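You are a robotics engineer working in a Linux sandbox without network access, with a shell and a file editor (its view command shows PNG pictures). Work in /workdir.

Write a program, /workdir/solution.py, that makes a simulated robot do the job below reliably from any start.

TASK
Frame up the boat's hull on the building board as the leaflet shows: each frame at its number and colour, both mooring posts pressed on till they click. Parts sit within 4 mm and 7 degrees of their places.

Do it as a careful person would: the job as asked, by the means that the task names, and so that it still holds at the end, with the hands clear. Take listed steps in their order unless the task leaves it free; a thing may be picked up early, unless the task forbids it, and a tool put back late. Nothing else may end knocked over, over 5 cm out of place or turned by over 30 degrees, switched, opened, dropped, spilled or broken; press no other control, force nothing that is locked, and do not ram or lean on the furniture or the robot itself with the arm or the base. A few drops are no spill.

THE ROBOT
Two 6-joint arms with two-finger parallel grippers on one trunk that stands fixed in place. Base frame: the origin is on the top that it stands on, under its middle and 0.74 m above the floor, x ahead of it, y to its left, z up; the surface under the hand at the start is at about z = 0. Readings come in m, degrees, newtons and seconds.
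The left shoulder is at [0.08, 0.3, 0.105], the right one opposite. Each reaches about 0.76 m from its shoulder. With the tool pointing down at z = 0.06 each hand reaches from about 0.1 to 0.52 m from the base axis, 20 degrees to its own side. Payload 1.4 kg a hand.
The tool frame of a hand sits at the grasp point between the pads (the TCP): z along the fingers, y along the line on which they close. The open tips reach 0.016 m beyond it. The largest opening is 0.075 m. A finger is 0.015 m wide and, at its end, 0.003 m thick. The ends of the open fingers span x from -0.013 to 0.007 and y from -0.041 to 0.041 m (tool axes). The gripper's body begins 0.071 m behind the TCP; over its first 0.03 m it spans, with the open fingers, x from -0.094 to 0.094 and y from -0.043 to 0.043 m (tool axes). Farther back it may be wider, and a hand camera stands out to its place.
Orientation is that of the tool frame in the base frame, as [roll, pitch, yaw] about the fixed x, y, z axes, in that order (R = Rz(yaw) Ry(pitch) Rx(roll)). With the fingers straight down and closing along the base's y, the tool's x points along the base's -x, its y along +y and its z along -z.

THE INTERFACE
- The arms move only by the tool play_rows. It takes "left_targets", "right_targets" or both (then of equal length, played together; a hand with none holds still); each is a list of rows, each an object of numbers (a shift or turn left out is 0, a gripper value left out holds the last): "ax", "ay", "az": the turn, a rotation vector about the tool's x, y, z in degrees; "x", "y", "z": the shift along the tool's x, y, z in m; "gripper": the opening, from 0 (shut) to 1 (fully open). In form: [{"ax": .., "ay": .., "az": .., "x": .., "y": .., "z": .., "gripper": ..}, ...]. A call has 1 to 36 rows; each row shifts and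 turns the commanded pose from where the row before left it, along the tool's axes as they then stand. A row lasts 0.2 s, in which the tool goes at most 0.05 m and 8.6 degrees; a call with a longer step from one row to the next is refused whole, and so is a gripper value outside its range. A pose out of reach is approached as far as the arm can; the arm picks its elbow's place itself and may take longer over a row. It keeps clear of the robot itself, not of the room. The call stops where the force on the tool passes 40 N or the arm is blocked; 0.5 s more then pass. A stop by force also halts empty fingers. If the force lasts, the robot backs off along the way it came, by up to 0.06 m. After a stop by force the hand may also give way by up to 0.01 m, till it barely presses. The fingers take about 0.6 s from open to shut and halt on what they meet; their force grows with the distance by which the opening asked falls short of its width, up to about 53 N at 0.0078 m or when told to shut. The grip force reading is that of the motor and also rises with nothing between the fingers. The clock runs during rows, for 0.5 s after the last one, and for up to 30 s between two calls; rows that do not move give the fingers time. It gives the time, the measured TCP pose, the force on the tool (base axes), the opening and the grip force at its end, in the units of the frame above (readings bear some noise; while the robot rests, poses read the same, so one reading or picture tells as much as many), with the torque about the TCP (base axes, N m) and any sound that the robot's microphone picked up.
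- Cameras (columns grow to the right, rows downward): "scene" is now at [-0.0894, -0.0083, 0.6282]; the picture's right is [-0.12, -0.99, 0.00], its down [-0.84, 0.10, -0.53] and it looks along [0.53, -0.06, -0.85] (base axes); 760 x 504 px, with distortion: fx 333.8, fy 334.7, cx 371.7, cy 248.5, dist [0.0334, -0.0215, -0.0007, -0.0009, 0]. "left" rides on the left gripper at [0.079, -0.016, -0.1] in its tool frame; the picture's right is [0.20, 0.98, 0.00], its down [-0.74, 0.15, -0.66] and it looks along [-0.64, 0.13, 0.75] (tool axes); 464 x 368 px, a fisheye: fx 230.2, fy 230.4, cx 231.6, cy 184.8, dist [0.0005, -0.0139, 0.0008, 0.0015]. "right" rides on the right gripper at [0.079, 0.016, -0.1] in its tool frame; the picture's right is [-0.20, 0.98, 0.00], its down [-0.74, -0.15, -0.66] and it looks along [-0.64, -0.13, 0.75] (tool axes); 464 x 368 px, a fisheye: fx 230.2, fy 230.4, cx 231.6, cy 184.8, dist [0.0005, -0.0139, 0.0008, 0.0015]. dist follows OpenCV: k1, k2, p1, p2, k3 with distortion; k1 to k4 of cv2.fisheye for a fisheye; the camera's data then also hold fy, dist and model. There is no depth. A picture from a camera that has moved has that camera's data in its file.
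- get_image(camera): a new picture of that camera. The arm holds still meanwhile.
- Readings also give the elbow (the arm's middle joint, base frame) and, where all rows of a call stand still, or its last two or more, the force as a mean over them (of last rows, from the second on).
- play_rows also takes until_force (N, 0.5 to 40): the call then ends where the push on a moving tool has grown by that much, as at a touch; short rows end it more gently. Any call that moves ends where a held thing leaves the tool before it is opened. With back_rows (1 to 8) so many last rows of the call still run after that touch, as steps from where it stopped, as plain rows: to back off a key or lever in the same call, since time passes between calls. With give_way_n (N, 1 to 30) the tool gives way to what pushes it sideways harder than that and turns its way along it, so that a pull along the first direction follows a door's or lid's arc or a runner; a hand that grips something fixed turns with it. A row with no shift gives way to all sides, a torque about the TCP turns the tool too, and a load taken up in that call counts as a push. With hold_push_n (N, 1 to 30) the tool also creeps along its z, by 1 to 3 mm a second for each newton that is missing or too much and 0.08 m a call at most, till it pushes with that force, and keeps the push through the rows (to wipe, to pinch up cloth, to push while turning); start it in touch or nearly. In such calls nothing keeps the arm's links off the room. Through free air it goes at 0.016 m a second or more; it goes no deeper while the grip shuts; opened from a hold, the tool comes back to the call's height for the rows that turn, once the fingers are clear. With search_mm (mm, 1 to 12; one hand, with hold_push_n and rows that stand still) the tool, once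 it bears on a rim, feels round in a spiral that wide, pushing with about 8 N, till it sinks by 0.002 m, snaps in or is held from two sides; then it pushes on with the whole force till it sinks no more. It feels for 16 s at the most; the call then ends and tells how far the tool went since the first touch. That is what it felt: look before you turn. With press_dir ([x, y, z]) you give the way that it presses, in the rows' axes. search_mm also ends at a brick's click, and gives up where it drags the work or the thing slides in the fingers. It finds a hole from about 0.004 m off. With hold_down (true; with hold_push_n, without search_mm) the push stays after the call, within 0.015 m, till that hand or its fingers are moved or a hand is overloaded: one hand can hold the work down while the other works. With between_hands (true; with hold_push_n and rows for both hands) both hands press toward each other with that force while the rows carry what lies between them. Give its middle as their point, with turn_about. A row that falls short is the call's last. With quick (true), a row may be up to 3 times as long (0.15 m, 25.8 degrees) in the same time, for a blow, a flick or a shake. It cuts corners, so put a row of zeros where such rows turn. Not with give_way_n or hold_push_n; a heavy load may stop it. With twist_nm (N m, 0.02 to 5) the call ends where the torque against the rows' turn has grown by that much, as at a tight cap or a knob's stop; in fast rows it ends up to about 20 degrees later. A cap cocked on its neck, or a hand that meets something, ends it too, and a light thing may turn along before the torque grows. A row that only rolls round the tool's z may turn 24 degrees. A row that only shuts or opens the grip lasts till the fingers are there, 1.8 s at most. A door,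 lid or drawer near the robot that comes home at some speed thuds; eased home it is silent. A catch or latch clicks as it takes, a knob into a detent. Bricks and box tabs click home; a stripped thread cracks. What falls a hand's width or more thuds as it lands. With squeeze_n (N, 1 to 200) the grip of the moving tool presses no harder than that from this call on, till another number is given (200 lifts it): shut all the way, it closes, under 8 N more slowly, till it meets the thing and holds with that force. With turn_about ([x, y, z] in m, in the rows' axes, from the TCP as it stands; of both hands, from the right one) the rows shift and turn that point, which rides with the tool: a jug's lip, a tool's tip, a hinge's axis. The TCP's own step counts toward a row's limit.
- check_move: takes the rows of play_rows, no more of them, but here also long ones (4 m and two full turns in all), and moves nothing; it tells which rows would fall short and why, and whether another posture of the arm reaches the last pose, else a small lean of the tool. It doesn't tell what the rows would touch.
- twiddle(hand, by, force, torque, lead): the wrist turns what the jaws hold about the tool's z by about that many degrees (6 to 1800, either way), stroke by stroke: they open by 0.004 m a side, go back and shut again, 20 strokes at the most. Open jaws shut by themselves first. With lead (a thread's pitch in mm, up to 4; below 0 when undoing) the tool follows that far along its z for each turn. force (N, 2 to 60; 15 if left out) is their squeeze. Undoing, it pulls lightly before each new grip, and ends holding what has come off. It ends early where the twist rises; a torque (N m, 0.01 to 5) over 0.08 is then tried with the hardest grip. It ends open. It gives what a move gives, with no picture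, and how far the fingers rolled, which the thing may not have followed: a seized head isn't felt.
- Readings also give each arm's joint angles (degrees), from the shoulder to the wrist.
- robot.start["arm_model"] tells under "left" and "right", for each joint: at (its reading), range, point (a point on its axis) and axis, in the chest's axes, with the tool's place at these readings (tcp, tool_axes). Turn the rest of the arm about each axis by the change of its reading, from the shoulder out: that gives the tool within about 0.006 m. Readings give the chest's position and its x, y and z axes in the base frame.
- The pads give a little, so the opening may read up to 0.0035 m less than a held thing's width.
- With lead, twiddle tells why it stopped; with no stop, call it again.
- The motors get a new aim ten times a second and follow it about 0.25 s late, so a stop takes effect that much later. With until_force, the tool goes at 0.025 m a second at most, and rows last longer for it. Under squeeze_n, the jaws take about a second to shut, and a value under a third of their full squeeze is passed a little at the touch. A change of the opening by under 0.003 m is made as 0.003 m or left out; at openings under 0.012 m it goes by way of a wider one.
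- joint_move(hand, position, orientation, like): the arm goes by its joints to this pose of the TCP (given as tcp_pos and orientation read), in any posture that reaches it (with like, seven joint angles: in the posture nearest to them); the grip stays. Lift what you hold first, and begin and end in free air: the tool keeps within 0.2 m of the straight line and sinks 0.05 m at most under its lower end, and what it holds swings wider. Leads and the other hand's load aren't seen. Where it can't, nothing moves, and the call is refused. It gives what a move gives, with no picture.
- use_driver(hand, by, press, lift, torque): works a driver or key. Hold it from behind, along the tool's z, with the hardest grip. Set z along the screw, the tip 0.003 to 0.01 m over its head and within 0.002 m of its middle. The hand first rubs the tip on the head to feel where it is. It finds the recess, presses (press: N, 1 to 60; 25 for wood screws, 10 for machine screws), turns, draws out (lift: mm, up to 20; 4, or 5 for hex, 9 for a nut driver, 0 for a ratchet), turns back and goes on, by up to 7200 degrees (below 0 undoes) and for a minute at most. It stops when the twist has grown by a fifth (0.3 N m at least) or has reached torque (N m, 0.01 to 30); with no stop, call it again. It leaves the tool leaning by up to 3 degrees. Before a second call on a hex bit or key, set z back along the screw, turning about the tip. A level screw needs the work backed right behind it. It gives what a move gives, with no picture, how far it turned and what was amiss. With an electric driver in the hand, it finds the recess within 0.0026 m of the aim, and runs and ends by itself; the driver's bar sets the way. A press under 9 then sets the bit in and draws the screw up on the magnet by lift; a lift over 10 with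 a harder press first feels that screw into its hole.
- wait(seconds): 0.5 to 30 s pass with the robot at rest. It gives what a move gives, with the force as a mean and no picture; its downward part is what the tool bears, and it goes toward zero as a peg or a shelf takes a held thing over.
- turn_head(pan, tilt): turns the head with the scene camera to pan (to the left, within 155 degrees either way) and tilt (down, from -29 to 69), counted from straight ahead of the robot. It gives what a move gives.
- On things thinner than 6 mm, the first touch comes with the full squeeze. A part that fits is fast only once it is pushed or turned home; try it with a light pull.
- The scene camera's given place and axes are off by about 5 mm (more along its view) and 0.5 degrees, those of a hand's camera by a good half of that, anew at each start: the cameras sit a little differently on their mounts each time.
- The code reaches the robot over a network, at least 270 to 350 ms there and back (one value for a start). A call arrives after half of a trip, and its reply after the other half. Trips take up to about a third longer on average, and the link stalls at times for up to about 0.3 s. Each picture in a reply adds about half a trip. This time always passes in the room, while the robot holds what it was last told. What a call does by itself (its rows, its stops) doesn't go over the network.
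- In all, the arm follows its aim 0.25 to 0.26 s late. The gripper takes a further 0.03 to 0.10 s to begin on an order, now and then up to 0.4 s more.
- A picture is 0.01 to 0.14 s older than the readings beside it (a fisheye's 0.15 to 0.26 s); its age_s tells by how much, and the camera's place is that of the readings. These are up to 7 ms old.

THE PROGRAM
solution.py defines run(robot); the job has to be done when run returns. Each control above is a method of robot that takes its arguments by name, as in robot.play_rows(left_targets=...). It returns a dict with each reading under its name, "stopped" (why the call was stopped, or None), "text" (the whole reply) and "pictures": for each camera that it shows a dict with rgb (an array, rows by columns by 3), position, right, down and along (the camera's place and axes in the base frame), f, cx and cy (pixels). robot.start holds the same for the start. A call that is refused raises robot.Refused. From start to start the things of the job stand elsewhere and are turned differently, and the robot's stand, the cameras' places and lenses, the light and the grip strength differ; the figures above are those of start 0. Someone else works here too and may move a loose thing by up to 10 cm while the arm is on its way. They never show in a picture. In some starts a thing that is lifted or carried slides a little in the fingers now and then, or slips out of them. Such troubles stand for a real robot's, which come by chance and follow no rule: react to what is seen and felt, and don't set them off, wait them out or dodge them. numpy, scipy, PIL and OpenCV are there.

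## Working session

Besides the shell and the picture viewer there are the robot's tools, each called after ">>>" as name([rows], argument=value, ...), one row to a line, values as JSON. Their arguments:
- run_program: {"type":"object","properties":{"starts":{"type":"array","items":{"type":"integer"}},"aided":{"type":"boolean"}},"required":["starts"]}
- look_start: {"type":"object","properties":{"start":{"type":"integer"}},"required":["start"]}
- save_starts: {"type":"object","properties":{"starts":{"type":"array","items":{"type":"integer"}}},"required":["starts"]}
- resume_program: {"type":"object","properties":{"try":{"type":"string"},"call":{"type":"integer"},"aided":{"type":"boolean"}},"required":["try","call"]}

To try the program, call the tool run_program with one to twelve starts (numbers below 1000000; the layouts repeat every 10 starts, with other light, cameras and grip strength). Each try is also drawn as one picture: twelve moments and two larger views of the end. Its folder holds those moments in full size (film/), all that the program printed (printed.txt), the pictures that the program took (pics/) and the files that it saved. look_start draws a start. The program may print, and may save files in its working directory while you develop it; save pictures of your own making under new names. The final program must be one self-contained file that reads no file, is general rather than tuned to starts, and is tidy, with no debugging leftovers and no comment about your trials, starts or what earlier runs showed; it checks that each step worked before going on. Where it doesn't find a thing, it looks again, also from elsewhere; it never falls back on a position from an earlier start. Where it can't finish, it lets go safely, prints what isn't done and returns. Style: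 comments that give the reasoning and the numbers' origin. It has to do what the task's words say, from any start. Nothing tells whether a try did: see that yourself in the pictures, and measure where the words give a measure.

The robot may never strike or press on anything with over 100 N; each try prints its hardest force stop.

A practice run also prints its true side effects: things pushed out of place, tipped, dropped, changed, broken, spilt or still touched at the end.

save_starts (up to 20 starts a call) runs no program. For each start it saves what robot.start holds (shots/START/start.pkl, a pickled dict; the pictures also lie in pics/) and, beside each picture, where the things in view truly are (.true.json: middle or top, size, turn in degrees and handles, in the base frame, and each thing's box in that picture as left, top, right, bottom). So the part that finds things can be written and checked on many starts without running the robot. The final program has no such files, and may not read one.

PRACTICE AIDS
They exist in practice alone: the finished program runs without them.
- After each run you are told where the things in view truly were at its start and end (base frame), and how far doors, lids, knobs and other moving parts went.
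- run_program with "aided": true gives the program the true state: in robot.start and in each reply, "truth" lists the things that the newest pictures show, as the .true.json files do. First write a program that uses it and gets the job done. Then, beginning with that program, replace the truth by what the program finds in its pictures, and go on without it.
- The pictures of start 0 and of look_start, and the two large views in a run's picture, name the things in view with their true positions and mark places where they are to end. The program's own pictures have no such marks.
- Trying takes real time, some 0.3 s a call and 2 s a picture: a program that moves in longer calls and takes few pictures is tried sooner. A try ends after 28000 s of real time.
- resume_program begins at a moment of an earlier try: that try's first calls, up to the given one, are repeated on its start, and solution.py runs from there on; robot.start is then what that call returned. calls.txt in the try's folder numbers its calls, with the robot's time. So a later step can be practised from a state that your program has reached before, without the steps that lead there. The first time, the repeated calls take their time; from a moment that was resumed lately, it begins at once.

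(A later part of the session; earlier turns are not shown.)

```bash
cd /workdir && cat mk.sh && wc -l src/*.py dev/harness.py && cat src/a_base.py src/b_shape.py
```

```text
#!/bin/bash
cd /workdir; (echo "import os; os.environ['OPENBLAS_NUM_THREADS']='1'"; for f in src/*.py; do cat $f; done; cat dev/harness.py) > solution.py; python3 -c "import solution"
   67 src/a_base.py
  119 src/b_shape.py
  284 src/c_vision.py
   84 src/d_parts.py
   54 src/e_kin.py
  125 src/f_find.py
  194 src/g_arm.py
  140 src/h_plan.py
  223 src/i_job.py
   63 dev/harness.py
 1353 total
import itertools

import cv2
import numpy as np
from scipy.linalg import block_diag
from scipy.optimize import linear_sum_assignment
from scipy.spatial.transform import Rotation

# ---------------------------------------------------------------- poses
# Lengths are in mm and angles in degrees, except at the robot's interface.
# A pose is a 4 x 4 matrix; a "step" is (x, y, z, turn about x, y, z).

DEG = np.pi / 180
UP = np.array([0.0, 0.0, 1.0])


def turn(vector):
    """Rotation matrix of a rotation vector."""
    return cv2.Rodrigues(np.asarray(vector, float) * DEG)[0]


def turn_of(matrix):
    """Rotation vector of a rotation matrix."""
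    return Rotation.from_matrix(matrix[:3, :3]).as_rotvec(degrees=True)


def pose(x=0.0, y=0.0, z=0.0, ax=0.0, ay=0.0, az=0.0):
    result = np.eye(4)
    result[:3, :3] = turn([ax, ay, az])
    result[:3, 3] = x, y, z
    return result


def step_of(matrix):
    return np.concatenate([matrix[:3, 3], turn_of(matrix)])


def inv(matrix):
    result = np.eye(4)
    result[:3, :3] = matrix[:3, :3].T
    result[:3, 3] = -matrix[:3, :3].T @ matrix[:3, 3]
    return result


def apply(matrix, points):
    return np.asarray(points, float) @ matrix[:3, :3].T + matrix[:3, 3]


def shifted(matrix, offset):
    """The same pose, moved along the outer frame's axes."""
    result = matrix.copy()
    result[:3, 3] += offset
    return result


def yaw_of(matrix):
    return np.arctan2(matrix[1, 0], matrix[0, 0]) / DEG


def unit(vectors):
    return vectors / (np.linalg.norm(vectors, axis=-1, keepdims=True) + 1e-12)


def norm(vector):
    return float(np.linalg.norm(vector))


# ---------------------------------------------------------------- shapes

# Typical colours in the pictures, with white made neutral.  Only their ratios are used.
PAINTS = dict(table=(82, 98, 76), white=(215, 215, 215), wood=(125, 93, 55), deck=(204, 187, 142),
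              cedar=(125, 70, 44), char=(70, 45, 24), brass=(115, 88, 26), hand=(35, 32, 32), lead=(65, 60, 57),
              copper=(105, 55, 24), navy=(29, 52, 108), red=(165, 28, 26), yellow=(205, 180, 35),
              green=(50, 120, 42), blue=(35, 75, 160), pink=(210, 135, 160), orange=(205, 108, 28),
              purple=(98, 40, 132), black=(30, 27, 28))
PAINT_INDEX = {name: index for index, name in enumerate(PAINTS)}
TABLE = PAINT_INDEX["table"]
PAINT_LOG = np.log(np.array(list(PAINTS.values())) + 10.0)


def slab(start, way, low, high):
    """Distances at which rays enter and leave a box."""
    one, other = (low - start) / way, (high - start) / way
    return np.minimum(one, other).max(1), np.maximum(one, other).min(1)


def box_distance(points, low, high):
    return np.linalg.norm(np.maximum(low - points, points - high).clip(0), axis=-1)


class Solid:
    """An outline drawn out from `low` to `high` along one axis (0, 1, 2 for x, y, z)."""

    def __init__(self, outline, axis, low, high, paint):
        self.outline, self.axis, self.paint = np.array(outline, float), axis, PAINT_INDEX[paint]
        self.plane = [k for k in range(3) if k != axis]
        self.sides = np.roll(self.outline, -1, 0) - self.outline
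        self.low, self.high = self.lift(self.outline.min(0), low), self.lift(self.outline.max(0), high)
        self.is_box = len(self.outline) == 4 and not self.sides.prod(1).any()

    def lift(self, flat, level):
        return np.insert(np.asarray(flat, float), self.axis, level, -1)

    def hit(self, start, way):
        near, far = slab(start, way, self.low, self.high)
        result = np.where((near < far) & (near > 0), near, np.inf)
        some = np.nonzero(np.isfinite(result))[0]
        if self.is_box or not len(some):
            return result
        flat, corner = way[some][:, self.plane], self.outline - start[self.plane]
        cross = flat[:, :1] * self.sides[:, 1] - flat[:, 1:] * self.sides[:, 0] + 1e-15
        at = (corner[:, 0] * self.sides[:, 1] - corner[:, 1] * self.sides[:, 0]) / cross
        part = (corner[:, 0] * flat[:, 1:] - corner[:, 1] * flat[:, :1]) / cross
        ahead = (part >= 0) & (part < 1) & (at > near[some, None] - 1e-6)
        wall = np.where(ahead & (at < far[some, None]), at, np.inf).min(1)
        result[some] = np.where(ahead.sum(1) % 2 == 1, near[some], wall)
        return result

    def distance(self, points):
        flat, level = points[:, self.plane], points[:, self.axis]
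        beyond = np.maximum(self.low[self.axis] - level, level - self.high[self.axis])
        offset = flat[:, None] - self.outline
        share = ((offset * self.sides).sum(-1) / (self.sides ** 2).sum(-1)).clip(0, 1)
        aside = np.linalg.norm(offset - share[..., None] * self.sides, axis=-1).min(1)
        level_with = (offset[..., 1] >= 0) != (offset[..., 1] >= self.sides[:, 1])
        ahead = (offset[..., 1] * self.sides[:, 0] - offset[..., 0] * self.sides[:, 1]) * self.sides[:, 1] > 0
        aside[(level_with & ahead).sum(1) % 2 == 1] *= -1
        return np.hypot(aside.clip(0), beyond.clip(0)) + np.maximum(aside, beyond).clip(None, 0)

    def edges(self):
        """Each edge's ends, the normals of its two faces, and whether it is a real corner."""
        area = (self.outline[:, 0] * self.sides[:, 1] - self.outline[:, 1] * self.sides[:, 0]).sum()
        walls = self.lift(unit(self.sides[:, ::-1] * [1, -1]) * np.sign(area), 0)
        lid, low, high = np.eye(3)[self.axis], self.low[self.axis], self.high[self.axis]
        for k, (corner, side) in enumerate(zip(self.outline, self.sides)):
            yield self.lift(corner, low), self.lift(corner + side, low), (walls[k], -lid), True
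            yield self.lift(corner, high), self.lift(corner + side, high), (walls[k], lid), True
            yield self.lift(corner, low), self.lift(corner, high), (walls[k], walls[k - 1]), walls[k] @ walls[k - 1] < 0.8


class Shape:
    """Solids, with points every millimetre or so along their edges."""

    def __init__(self, solids):
        self.solids = solids
        self.low = np.min([solid.low for solid in solids], 0)
        self.high = np.max([solid.high for solid in solids], 0)
        self.corners = np.stack(np.meshgrid(*zip(self.low, self.high)), -1).reshape(8, 3)
        rows = []
        for index, solid in enumerate(solids):
            for one, other, faces, sharp in solid.edges():
                length = norm(other - one)
                count = int(length / 1.2)
                rows += [(one + (other - one) * (k + 0.5) / count, (other - one) / length, length / count,
                          faces, sharp, index) for k in range(count)]
        self.points, self.along, self.pitch, self.faces, self.sharp, self.solid = map(np.array, zip(*rows))

    def bounds(self, start, way):
        return slab(start, way, self.low, self.high)

    def distance(self, points, limits):
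        """Distance of each point from the shape, where that is under its limit."""
        result = limits.copy()
        near = np.nonzero(box_distance(points, self.low, self.high) <= limits.clip(0))[0]
        for solid in self.solids if len(near) else []:
            some = near[box_distance(points[near], solid.low, solid.high) <= result[near].clip(0)]
            result[some] = np.minimum(result[some], solid.distance(points[some]))
        return result


def box(xs, ys, zs, paint):
    (x0, x1), (y0, y1) = sorted(xs), sorted(ys)
    return Solid([(x0, y0), (x1, y0), (x1, y1), (x0, y1)], 2, min(zs), max(zs), paint)


def rod(x, radius, low, high, paint):
    angles = np.arange(16) * np.pi / 8
    return Solid(np.stack([x + radius * np.cos(angles), radius * np.sin(angles)], 1), 2, low, high, paint)


def mirrored(half, axis):
    """A whole outline from its half, mirrored in the given coordinate."""
    flip = np.array([-1, 1] if axis == 0 else [1, -1])
    return list(half) + [tuple(flip * point) for point in np.array(half, float)[::-1] if point[axis]]
```

```bash
cd /workdir && cat src/c_vision.py src/d_parts.py
```

```text
# ---------------------------------------------------------------- seeing
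# Every thing is a small 3D model.  Its pose is found by laying the model's edges
# on the picture's edges, which is good to a fraction of a pixel.

class Node:
    """A frame whose pose (in its parent, or the room) is known only roughly."""

    def __init__(self, local, doubt=None, parent=None, shape=None):
        self.parent, self.shape = parent, shape
        self.expect(local, doubt)

    def expect(self, local, doubt=None):
        """`doubt` is a covariance, or the six standard deviations of a step."""
        self.local, self.prior = local.copy(), local.copy()
        if doubt is not None:
            self.doubt = np.diag(np.square(doubt)) if np.ndim(doubt) == 1 else doubt

    def surprise(self):
        step = step_of(inv(self.prior) @ self.local)
        return step @ np.linalg.solve(self.doubt, step)

    def world(self):
        return self.local if self.parent is None else self.parent.world() @ self.local

    def chain(self):
        return [self] + ([] if self.parent is None else self.parent.chain())


class View:
    """A picture with its lens, taken from the frame `node` (x right, y down, z along)."""

    def __init__(self, picture, node):
        self.node = node
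        self.rgb = np.asarray(picture["rgb"], np.float32)
        self.focal = np.array([picture["f"], picture.get("fy", picture["f"])], float)
        self.centre = np.array([picture["cx"], picture["cy"]], float)
        self.dist = np.array(picture.get("dist", np.zeros(5)), float)
        self.fisheye = picture.get("model") == "fisheye"
        self.smooth = cv2.GaussianBlur(self.rgb, (0, 0), 0.6)
        self.size = np.array(self.rgb.shape[1::-1])

    def lens(self, points):
        """Pixels of points given in the camera's frame."""
        k = self.dist
        if self.fisheye:
            radius = np.hypot(points[..., 0], points[..., 1]) + 1e-9
            angle = np.arctan2(radius, points[..., 2])
            s = np.minimum(angle, 1.6) ** 2
            scale = angle * (1 + s * (k[0] + s * (k[1] + s * (k[2] + s * k[3])))) / radius
            return points[..., :2] * scale[..., None] * self.focal + self.centre
        depth = np.maximum(points[..., 2], 1e-3)
        x, y = points[..., 0] / depth, points[..., 1] / depth
        s = np.minimum(x * x + y * y, 2.5)
        scale = 1 + s * (k[0] + s * (k[1] + s * k[4]))
        flat = np.stack([x * scale + 2 * k[2] * x * y + k[3] * (s + 2 * x * x),
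                         y * scale + 2 * k[3] * x * y + k[2] * (s + 2 * y * y)], -1)
        return flat * self.focal + self.centre

    def project(self, points):
        return self.lens(apply(inv(self.node.world()), points))

    def rays(self, pixels):
        """Unit directions in the room of the given pixels (the lens undone by iteration)."""
        wanted = (np.asarray(pixels, float) - self.centre) / self.focal
        flat = wanted.copy()
        for _ in range(5):
            radius = np.linalg.norm(flat, axis=-1, keepdims=True) + 1e-9
            angle = radius if self.fisheye else np.arctan(radius)
            local = np.concatenate([flat * np.sin(angle) / radius, np.cos(angle)], -1)
            flat += wanted - (self.lens(local) - self.centre) / self.focal
        return local @ self.node.world()[:3, :3].T

    def on_level(self, pixels, height):
        rays, eye = self.rays(pixels), self.node.world()[:3, 3]
        return eye + rays * ((height - eye[2]) / np.minimum(rays[..., 2:], -1e-3))

    def inside(self, pixels, rim=4):
        good = ((pixels > rim) & (pixels < self.size - 1 - rim)).all(-1)
        if self.fisheye:  # the image circle ends at 60 degrees
            good &= np.linalg.norm((pixels - self.centre) / self.focal, axis=-1) < 1.04 - rim / 230
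        return good

    def sample(self, pixels, image=None):
        grid = pixels.astype(np.float32)
        return cv2.remap(self.smooth if image is None else image, grid[..., 0], grid[..., 1],
                         cv2.INTER_CUBIC, borderMode=cv2.BORDER_REPLICATE)


def cast(eye, rays, bodies):
    """What each ray meets first: its distance, the paint and the solid's identity."""
    depth = np.where(rays[:, 2] < 0, (eye[2] + 0.5) / np.maximum(-rays[:, 2], 1e-6), 1e6)
    paint = np.full(len(rays), TABLE)
    owner = np.zeros(len(rays), np.int64)
    for body in bodies:
        back = inv(body.world())
        start, way = apply(back, eye), rays @ back[:3, :3].T
        way = np.where(np.abs(way) < 1e-9, 1e-9, way)
        near, far = body.shape.bounds(start, way)
        some = np.nonzero((near < far) & (far > 0) & (near < depth))[0]
        if not len(some):
            continue
        for index, solid in enumerate(body.shape.solids):
            hit = solid.hit(start, way[some])
            first = hit < depth[some]
            depth[some[first]] = hit[first]
            paint[some[first]] = solid.paint
            owner[some[first]] = id(body) + index
    return depth, paint, owner


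def colour_match(one, other, paint_one, paint_other):
    """How well (0 to 1) the colours on an edge's two sides suit the paints expected there.

    Ratios of colours do not depend on the camera's cast, and hue ratios not on shade."""
    seen = np.log(one + 10) - np.log(other + 10)
    wanted = (PAINT_LOG[paint_one] - PAINT_LOG[paint_other])[:, None]
    seen_light, wanted_light = seen.mean(-1), wanted.mean(-1)
    seen_hue, wanted_hue = seen - seen_light[..., None], wanted - wanted_light[..., None]
    size = np.linalg.norm(wanted_hue, axis=-1)
    shade = np.abs(seen_light - wanted_light)  # shaded faces also look warmer
    hue_error = np.linalg.norm(seen_hue - wanted_hue, axis=-1) / (0.12 + 0.5 * size + 0.15 * shade)
    light_error = shade / np.where(size > 0, 0.65 + 0.1 * np.abs(wanted_light), 1.0)
    return np.exp(-0.5 * (hue_error ** 2 + light_error ** 2))


class Edges:
    """The model edges that one view should show, and the picture's edges near each."""

    def __init__(self, view, targets, bodies, reach, spacing=3.0):
        self.view, self.targets = view, targets
        eye = view.node.world()[:3, 3]
        columns = [self.outline(index, body, eye, spacing) for index, body in enumerate(targets)]
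        which, local, place, pixel, normal, owner, outer = map(np.concatenate, zip(*columns))
        distance = np.linalg.norm(place - eye, axis=1)
        keep = np.nonzero(cast(eye, unit(place - eye), bodies)[0] > distance - 0.2)[0]
        beside = [cast(eye, view.rays(pixel[keep] + side * 1.8 * normal[keep]), bodies) for side in (1, -1)]
        own = [hit[2] == owner[keep] for hit in beside]
        # An edge counts where its solid shows beside it and nothing nearer crowds it.
        crowded = [~mine & (hit[0] < distance[keep] - 12) for mine, hit in zip(own, beside)]
        good = np.where(outer[keep], own[0] != own[1], own[0] & own[1]) & ~crowded[0] & ~crowded[1]
        keep = keep[good]
        self.which, self.local = which[keep], local[keep]
        self.pixel, self.normal = pixel[keep], normal[keep]
        self.paints = [hit[1][good] for hit in beside]
        self.search(reach)

    def outline(self, index, body, eye, spacing):
        shape, frame, view = body.shape, body.world(), self.view
        sight = apply(inv(frame), eye) - shape.points
        front = (shape.faces * sight[:, None]).sum(-1) > 0
        outer = front[:, 0] != front[:, 1]
        some = np.nonzero(outer | (front[:, 0] & shape.sharp))[0]
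        place = apply(frame, shape.points[some])
        pixel = view.project(place)
        along = view.project(apply(frame, shape.points[some] + shape.along[some] * 0.1)) - pixel
        # Thin the points out to about one for every few pixels of edge.
        covered = np.cumsum(np.minimum(np.linalg.norm(along, axis=1) * 10 * shape.pitch[some] / spacing, 1))
        good = view.inside(pixel) & (np.diff(np.floor(covered), prepend=0) > 0)
        some, along = some[good], unit(along[good])
        probe = place[good] + shape.faces[some].sum(1) @ frame[:3, :3].T * 0.03
        return (np.full(len(some), index), shape.points[some], probe, pixel[good],
                along[:, ::-1] * [1, -1], id(body) + shape.solid[some], outer[some])

    def search(self, reach):
        """Rate every edge that the picture has within `reach` pixels across each model edge."""
        self.offsets = np.arange(-reach - 2, reach + 2.01, 0.5)
        self.place = self.quality = np.zeros((len(self.pixel), 1))
        if not len(self.pixel) or not reach:
            return
        line = self.pixel[:, None] + self.offsets[:, None] * self.normal[:, None]
        along = self.normal[:, None, ::-1] * [1, -1]
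        colour = np.maximum(sum(self.view.sample(line + k * along) for k in (-1, 0, 1)) / 3, 0)
        slope = np.linalg.norm(colour[:, 2:] - colour[:, :-2], axis=-1)
        before, middle, after = slope[:, 2:-4], slope[:, 3:-3], slope[:, 4:-2]
        peak = (middle >= before) & (middle > after) & self.view.inside(line[:, 4:-4], 3)
        fine = 0.25 * (after - before) / np.maximum(2 * middle - before - after, 1e-6)
        match = colour_match(colour[:, 8:], colour[:, :-8], *self.paints)
        contrast = middle / (np.linalg.norm(colour[:, 4:-4], axis=-1) * 0.05 + 3)
        quality = peak * match * contrast ** 2 / (1 + contrast ** 2)
        quality[self.paints[0] == self.paints[1]] *= 0.6  # grain and shade look like such edges
        best = np.argsort(-quality, axis=1)[:, :2 + int(reach) // 2]
        self.place = np.take_along_axis(self.offsets[4:-4] + np.clip(fine, -0.3, 0.3), best, 1)
        self.quality = np.take_along_axis(quality, best, 1)

    def linearise(self, free):
        """How far each model edge has moved across itself, and its slope by each free step."""
        place = np.zeros_like(self.local)
        for index, body in enumerate(self.targets):
            place[self.which == index] = apply(body.world(), self.local[self.which == index])
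        pixel = self.view.project(place)
        slope = np.stack([((self.view.project(place + 0.01 * axis) - pixel) * self.normal).sum(1) * 100
                          for axis in np.eye(3)], 1)
        jacobian = np.zeros((len(place), 6 * len(free)))
        for k, node in enumerate(free):
            sign = np.array([node in body.chain() for body in self.targets], float)
            sign = sign[self.which] - (node in self.view.node.chain())
            frame = node.world()
            twist = np.cross(place - frame[:3, 3], slope) * DEG
            jacobian[:, 6 * k:6 * k + 6] = np.hstack([slope @ frame[:3, :3], twist @ frame[:3, :3]]) * sign[:, None]
        return ((pixel - self.pixel) * self.normal).sum(1), jacobian

    def agreement(self, moved, width):
        return self.quality * np.exp(-0.5 * ((self.place - moved[..., None]) / width) ** 2)


EDGE_NOISE = 1.2  # px; more than a single point's scatter, since neighbours err alike


def settle(sets, free, widths):
    """Gauss-Newton steps with each point drawn to the edges near it; returns the information."""
    stiffness = block_diag(*[np.linalg.inv(node.doubt) for node in free])
    for width in widths:
        information = stiffness.copy()
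        pull = -stiffness @ np.concatenate([step_of(inv(node.prior) @ node.local) for node in free])
        for edges in sets:
            moved, jacobian = edges.linearise(free)
            share = edges.agreement(moved, width)
            share *= edges.quality.clip(0, 0.5) * 2 / (share.sum(1, keepdims=True) + 0.08)
            scaled = jacobian / max(EDGE_NOISE, width) ** 2
            information += scaled.T @ (jacobian * share.sum(1)[:, None])
            pull += scaled.T @ (share * (edges.place - moved[:, None])).sum(1)
        for node, step in zip(free, np.linalg.solve(information, pull).reshape(-1, 6)):
            node.local = node.local @ pose(*step)
    return information


def merit(sets, free, width=1.0):
    """The edges' agreement with the picture, less the price of leaving the expected poses."""
    total = sum(edges.agreement(edges.linearise([])[0], width).max(1).sum() for edges in sets)
    return total - sum(node.surprise() for node in free)


def fit(views, targets, bodies, free, reach=None, tries=3):
    """Move the `free` nodes till the `targets` lie on the pictures; `bodies` may hide them."""
    root = block_diag(*[np.linalg.cholesky(node.doubt) for node in free])
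    if reach is None:  # as far as the doubts let most of the edges stray
        strays = np.vstack([Edges(view, targets, bodies, 0, 8.0).linearise(free)[1] @ root for view in views])
        reach = int(np.clip(2.5 * np.percentile([0, *np.linalg.norm(strays, axis=1)], 85), 5, 32))
    sets = [Edges(view, targets, bodies, reach, 4.0) for view in views]
    # Draw poses from the doubts and start from the best, lest a wrong edge catch the model.
    draws = np.random.default_rng(0).normal(size=(1500, len(root))) * np.linspace(0, 1.5, 1500)[:, None]
    score = -0.5 * (draws ** 2).sum(1)
    draws = draws @ root.T
    for edges in sets:
        table = np.stack([edges.agreement(np.full(len(edges.pixel), at), 1 + reach / 8).max(1)
                          for at in edges.offsets], 1)
        column = (edges.linearise(free)[1] @ draws.T - edges.offsets[0]) * 2 + 0.5
        score += np.take_along_axis(table, column.astype(int).clip(0, table.shape[1] - 1), 1).sum(0)
    start, results = [node.local for node in free], []
    for index in [0, *np.argsort(-score)[:tries]]:
        for node, local, step in zip(free, start, draws[index].reshape(-1, 6)):
            node.local = local @ pose(*step)
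        settle(sets, free, [1 + reach / 5, 1 + reach / 8, 2, 1.5, 1.2])
        results.append((merit(sets, free), [node.local for node in free]))
    for node, local in zip(free, max(results, key=lambda result: result[0])[1]):
        node.local = local
    if reach > 15:  # after so long a way, other edges are in sight
        return fit(views, targets, bodies, free, 10, tries)
    for near, widths in ((5, [2, 1.5, 1.2]), (3, [1.2, 0.9, 0.8, 0.8])):
        sets = [Edges(view, targets, bodies, near) for view in views]
        information = settle(sets, free, widths)
    return Fit(sets, free, information)


class Fit:
    """The outcome of a fit: how well each target is borne out, and how sure each pose is."""

    def __init__(self, sets, free, information):
        self.sets, self.free = sets, free
        self.covariance = np.linalg.inv(information)
        self.which = np.concatenate([edges.which for edges in sets])
        self.agreed = np.concatenate([edges.agreement(edges.linearise([])[0], 1.0).max(1) for edges in sets])
        self.telling = np.concatenate([edges.paints[0] != edges.paints[1] for edges in sets])

    def support(self, *bodies):
        """Share of the bodies' edges between two paints that the picture shows, and their number."""
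        mine = np.isin(self.which, [self.sets[0].targets.index(body) for body in bodies]) & self.telling
        return float((self.agreed[mine] > 0.15).sum() / max(mine.sum(), 1)), int(mine.sum())

    def spread(self, node):
        k = 6 * self.free.index(node)
        return self.covariance[k:k + 6, k:k + 6]


# ---------------------------------------------------------------- the kit
# All sizes were measured by fitting these outlines to close pictures of the parts.
# In the boat's frame x points to the bow, y away from the robot and z up.

COLOURS = ["red", "yellow", "green", "blue", "pink", "orange", "purple", "black"]  # frames 1 to 8
BEAMS = [78, 94, 106, 114, 110, 100, 86, 66]
STATIONS = np.arange(-140.0, 141.0, 40.0)
BOARD_TOP, KEEL_TOP, SHEER, PEG_X, NOTCH_Y = 16.0, 40.0, 66.0, 168.0, 24.0
RACK_PITCH = 46.0


def board_shape():
    solids = [box((-220, 220), (-60, 60), (0, BOARD_TOP), "white"),
              box((-203.7, -190.7), (-15, 15), (BOARD_TOP, 58), "wood"),
              box((181, 195.6), (-15, 15), (BOARD_TOP, 25), "red")]
    for x, colour in zip(STATIONS, COLOURS):
        solids += [box((x - 8, x + 8), (-40.8, -28.7), (15, BOARD_TOP + 0.1), colour),
                   box((x - 8, x + 8), (-60.1, -59), (2.5, 13.5), colour)]
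    return Shape(solids + [box(xs, (side * 3.7, side * 16.8), (BOARD_TOP, 38), "wood")
                           for xs in ((-176, -156), (148, 168)) for side in (1, -1)])


def keel_shape():
    def tab(x):
        return [(x - 9, SHEER), (x - 9, 70), (x + 9, 70), (x + 9, SHEER)]

    outline = [(-190, 0), (-190, SHEER), *tab(-PEG_X), (-152, SHEER), (-152, KEEL_TOP)]
    for x in STATIONS:
        outline += [(x - 3.45, KEEL_TOP), (x - 2.3, 37), (x - 2.3, 20), (x + 2.3, 20), (x + 2.3, 37), (x + 3.45, KEEL_TOP)]
    outline += [(152, KEEL_TOP), (152, SHEER), *tab(PEG_X), (207, SHEER), (203, 48.5), (194.2, 28), (180, 10), (180, 0)]
    return Shape([Solid(outline, 1, -3, 3, "wood")] + [rod(x, 2.75, 70, 81, "wood") for x in (-PEG_X, PEG_X)])


def stand_shape():
    solids = [box((-130, 130), (-90, 19.5), (0, 8), "wood")]
    for end in (1, -1):
        solids.append(box((end * 115, end * 127.6), (-89.9, -23), (8, 18), "wood"))
        solids += [box((end * 112, end * 127.6), (side * 3.7, side * 13.4), (8, 21.6), "wood") for side in (1, -1)]
    return Shape(solids)


def frame_shape(index):
    """A frame lies across the boat, so its outline is in y and z."""
    flare = [(0.55, 0), (0.78, 8), (0.87, 17), (0.953, 29), (0.988, 44), (1, 60)]
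    half = [(3.3, 14), (3.3, 0)] + [(share * BEAMS[index] / 2, z) for share, z in flare]
    if 0 < index < 7:
        half += [(NOTCH_Y + 4.9, 60), (NOTCH_Y + 4.9, 50), (NOTCH_Y - 4.9, 50), (NOTCH_Y - 4.9, 60)]
    return Shape([Solid(mirrored(half, 0), 0, -2, 2, "wood"), box((-2.1, 2.1), (-11, 11), (47, 60.1), COLOURS[index])])


def rack_shape():
    """The origin is under the first slot; the others follow along x."""
    rails = [box((k * RACK_PITCH + side * 2.5, k * RACK_PITCH + side * 8.3), (-30, 30), (10, 20.5), "wood")
             for k in range(4) for side in (1, -1)]
    return Shape([box((-16, 154), (-45, 45), (0, 10), "wood")] + rails)


def bed_shape(paint):
    height = 24 if paint == "lead" else 26
    solids = [Solid(mirrored([(3.5, 10), (3.5, 0), (18, 0), (18, height)], 0), 0, -16.5, 16.5, paint)]
    if paint == "copper":
        solids += [box((-16.5, 16.5), (side * 11.3, side * 18), (height, 32), paint) for side in (1, -1)]
    if paint == "navy":
        solids += [box((side * 12, side * 16.5), (-18, 18), (height, 31), paint) for side in (1, -1)]
    return Shape(solids)


def deck_shape(end):
    """The foredeck (end 1) or afterdeck (-1), with the origin under its slot."""
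    half = ([(-72.5, 45), (-42, 39), (-15, 30.5), (12, 19.7), (30, 10.6), (43, 1.6)] if end > 0 else
            [(72.5, 49), (30, 41.3), (6, 36.3), (-12, 29), (-22, 19.7), (-26, 10.4)])
    return Shape([Solid(mirrored(half, 1), 2, 0, 3.9, "char"), Solid(mirrored(half, 1), 2, 3.9, 4, "deck"),
                  box((-end * 31, -end * 58.6), (-13, 13), (4, 16), "cedar"),
                  box((-9.2, 9.2), (-3.3, 3.3), (3.5, 4.05), "lead")])


def stringer_shape():
    return Shape([box((-137, 137), (-4, 4), (0, 10), "cedar")])


def post_shape():
    return Shape([rod(0, 7.4, 0, 13, "brass"), rod(0, 5.5, 13, 18, "brass"), rod(0, 8.4, 18.5, 21, "brass")])
```

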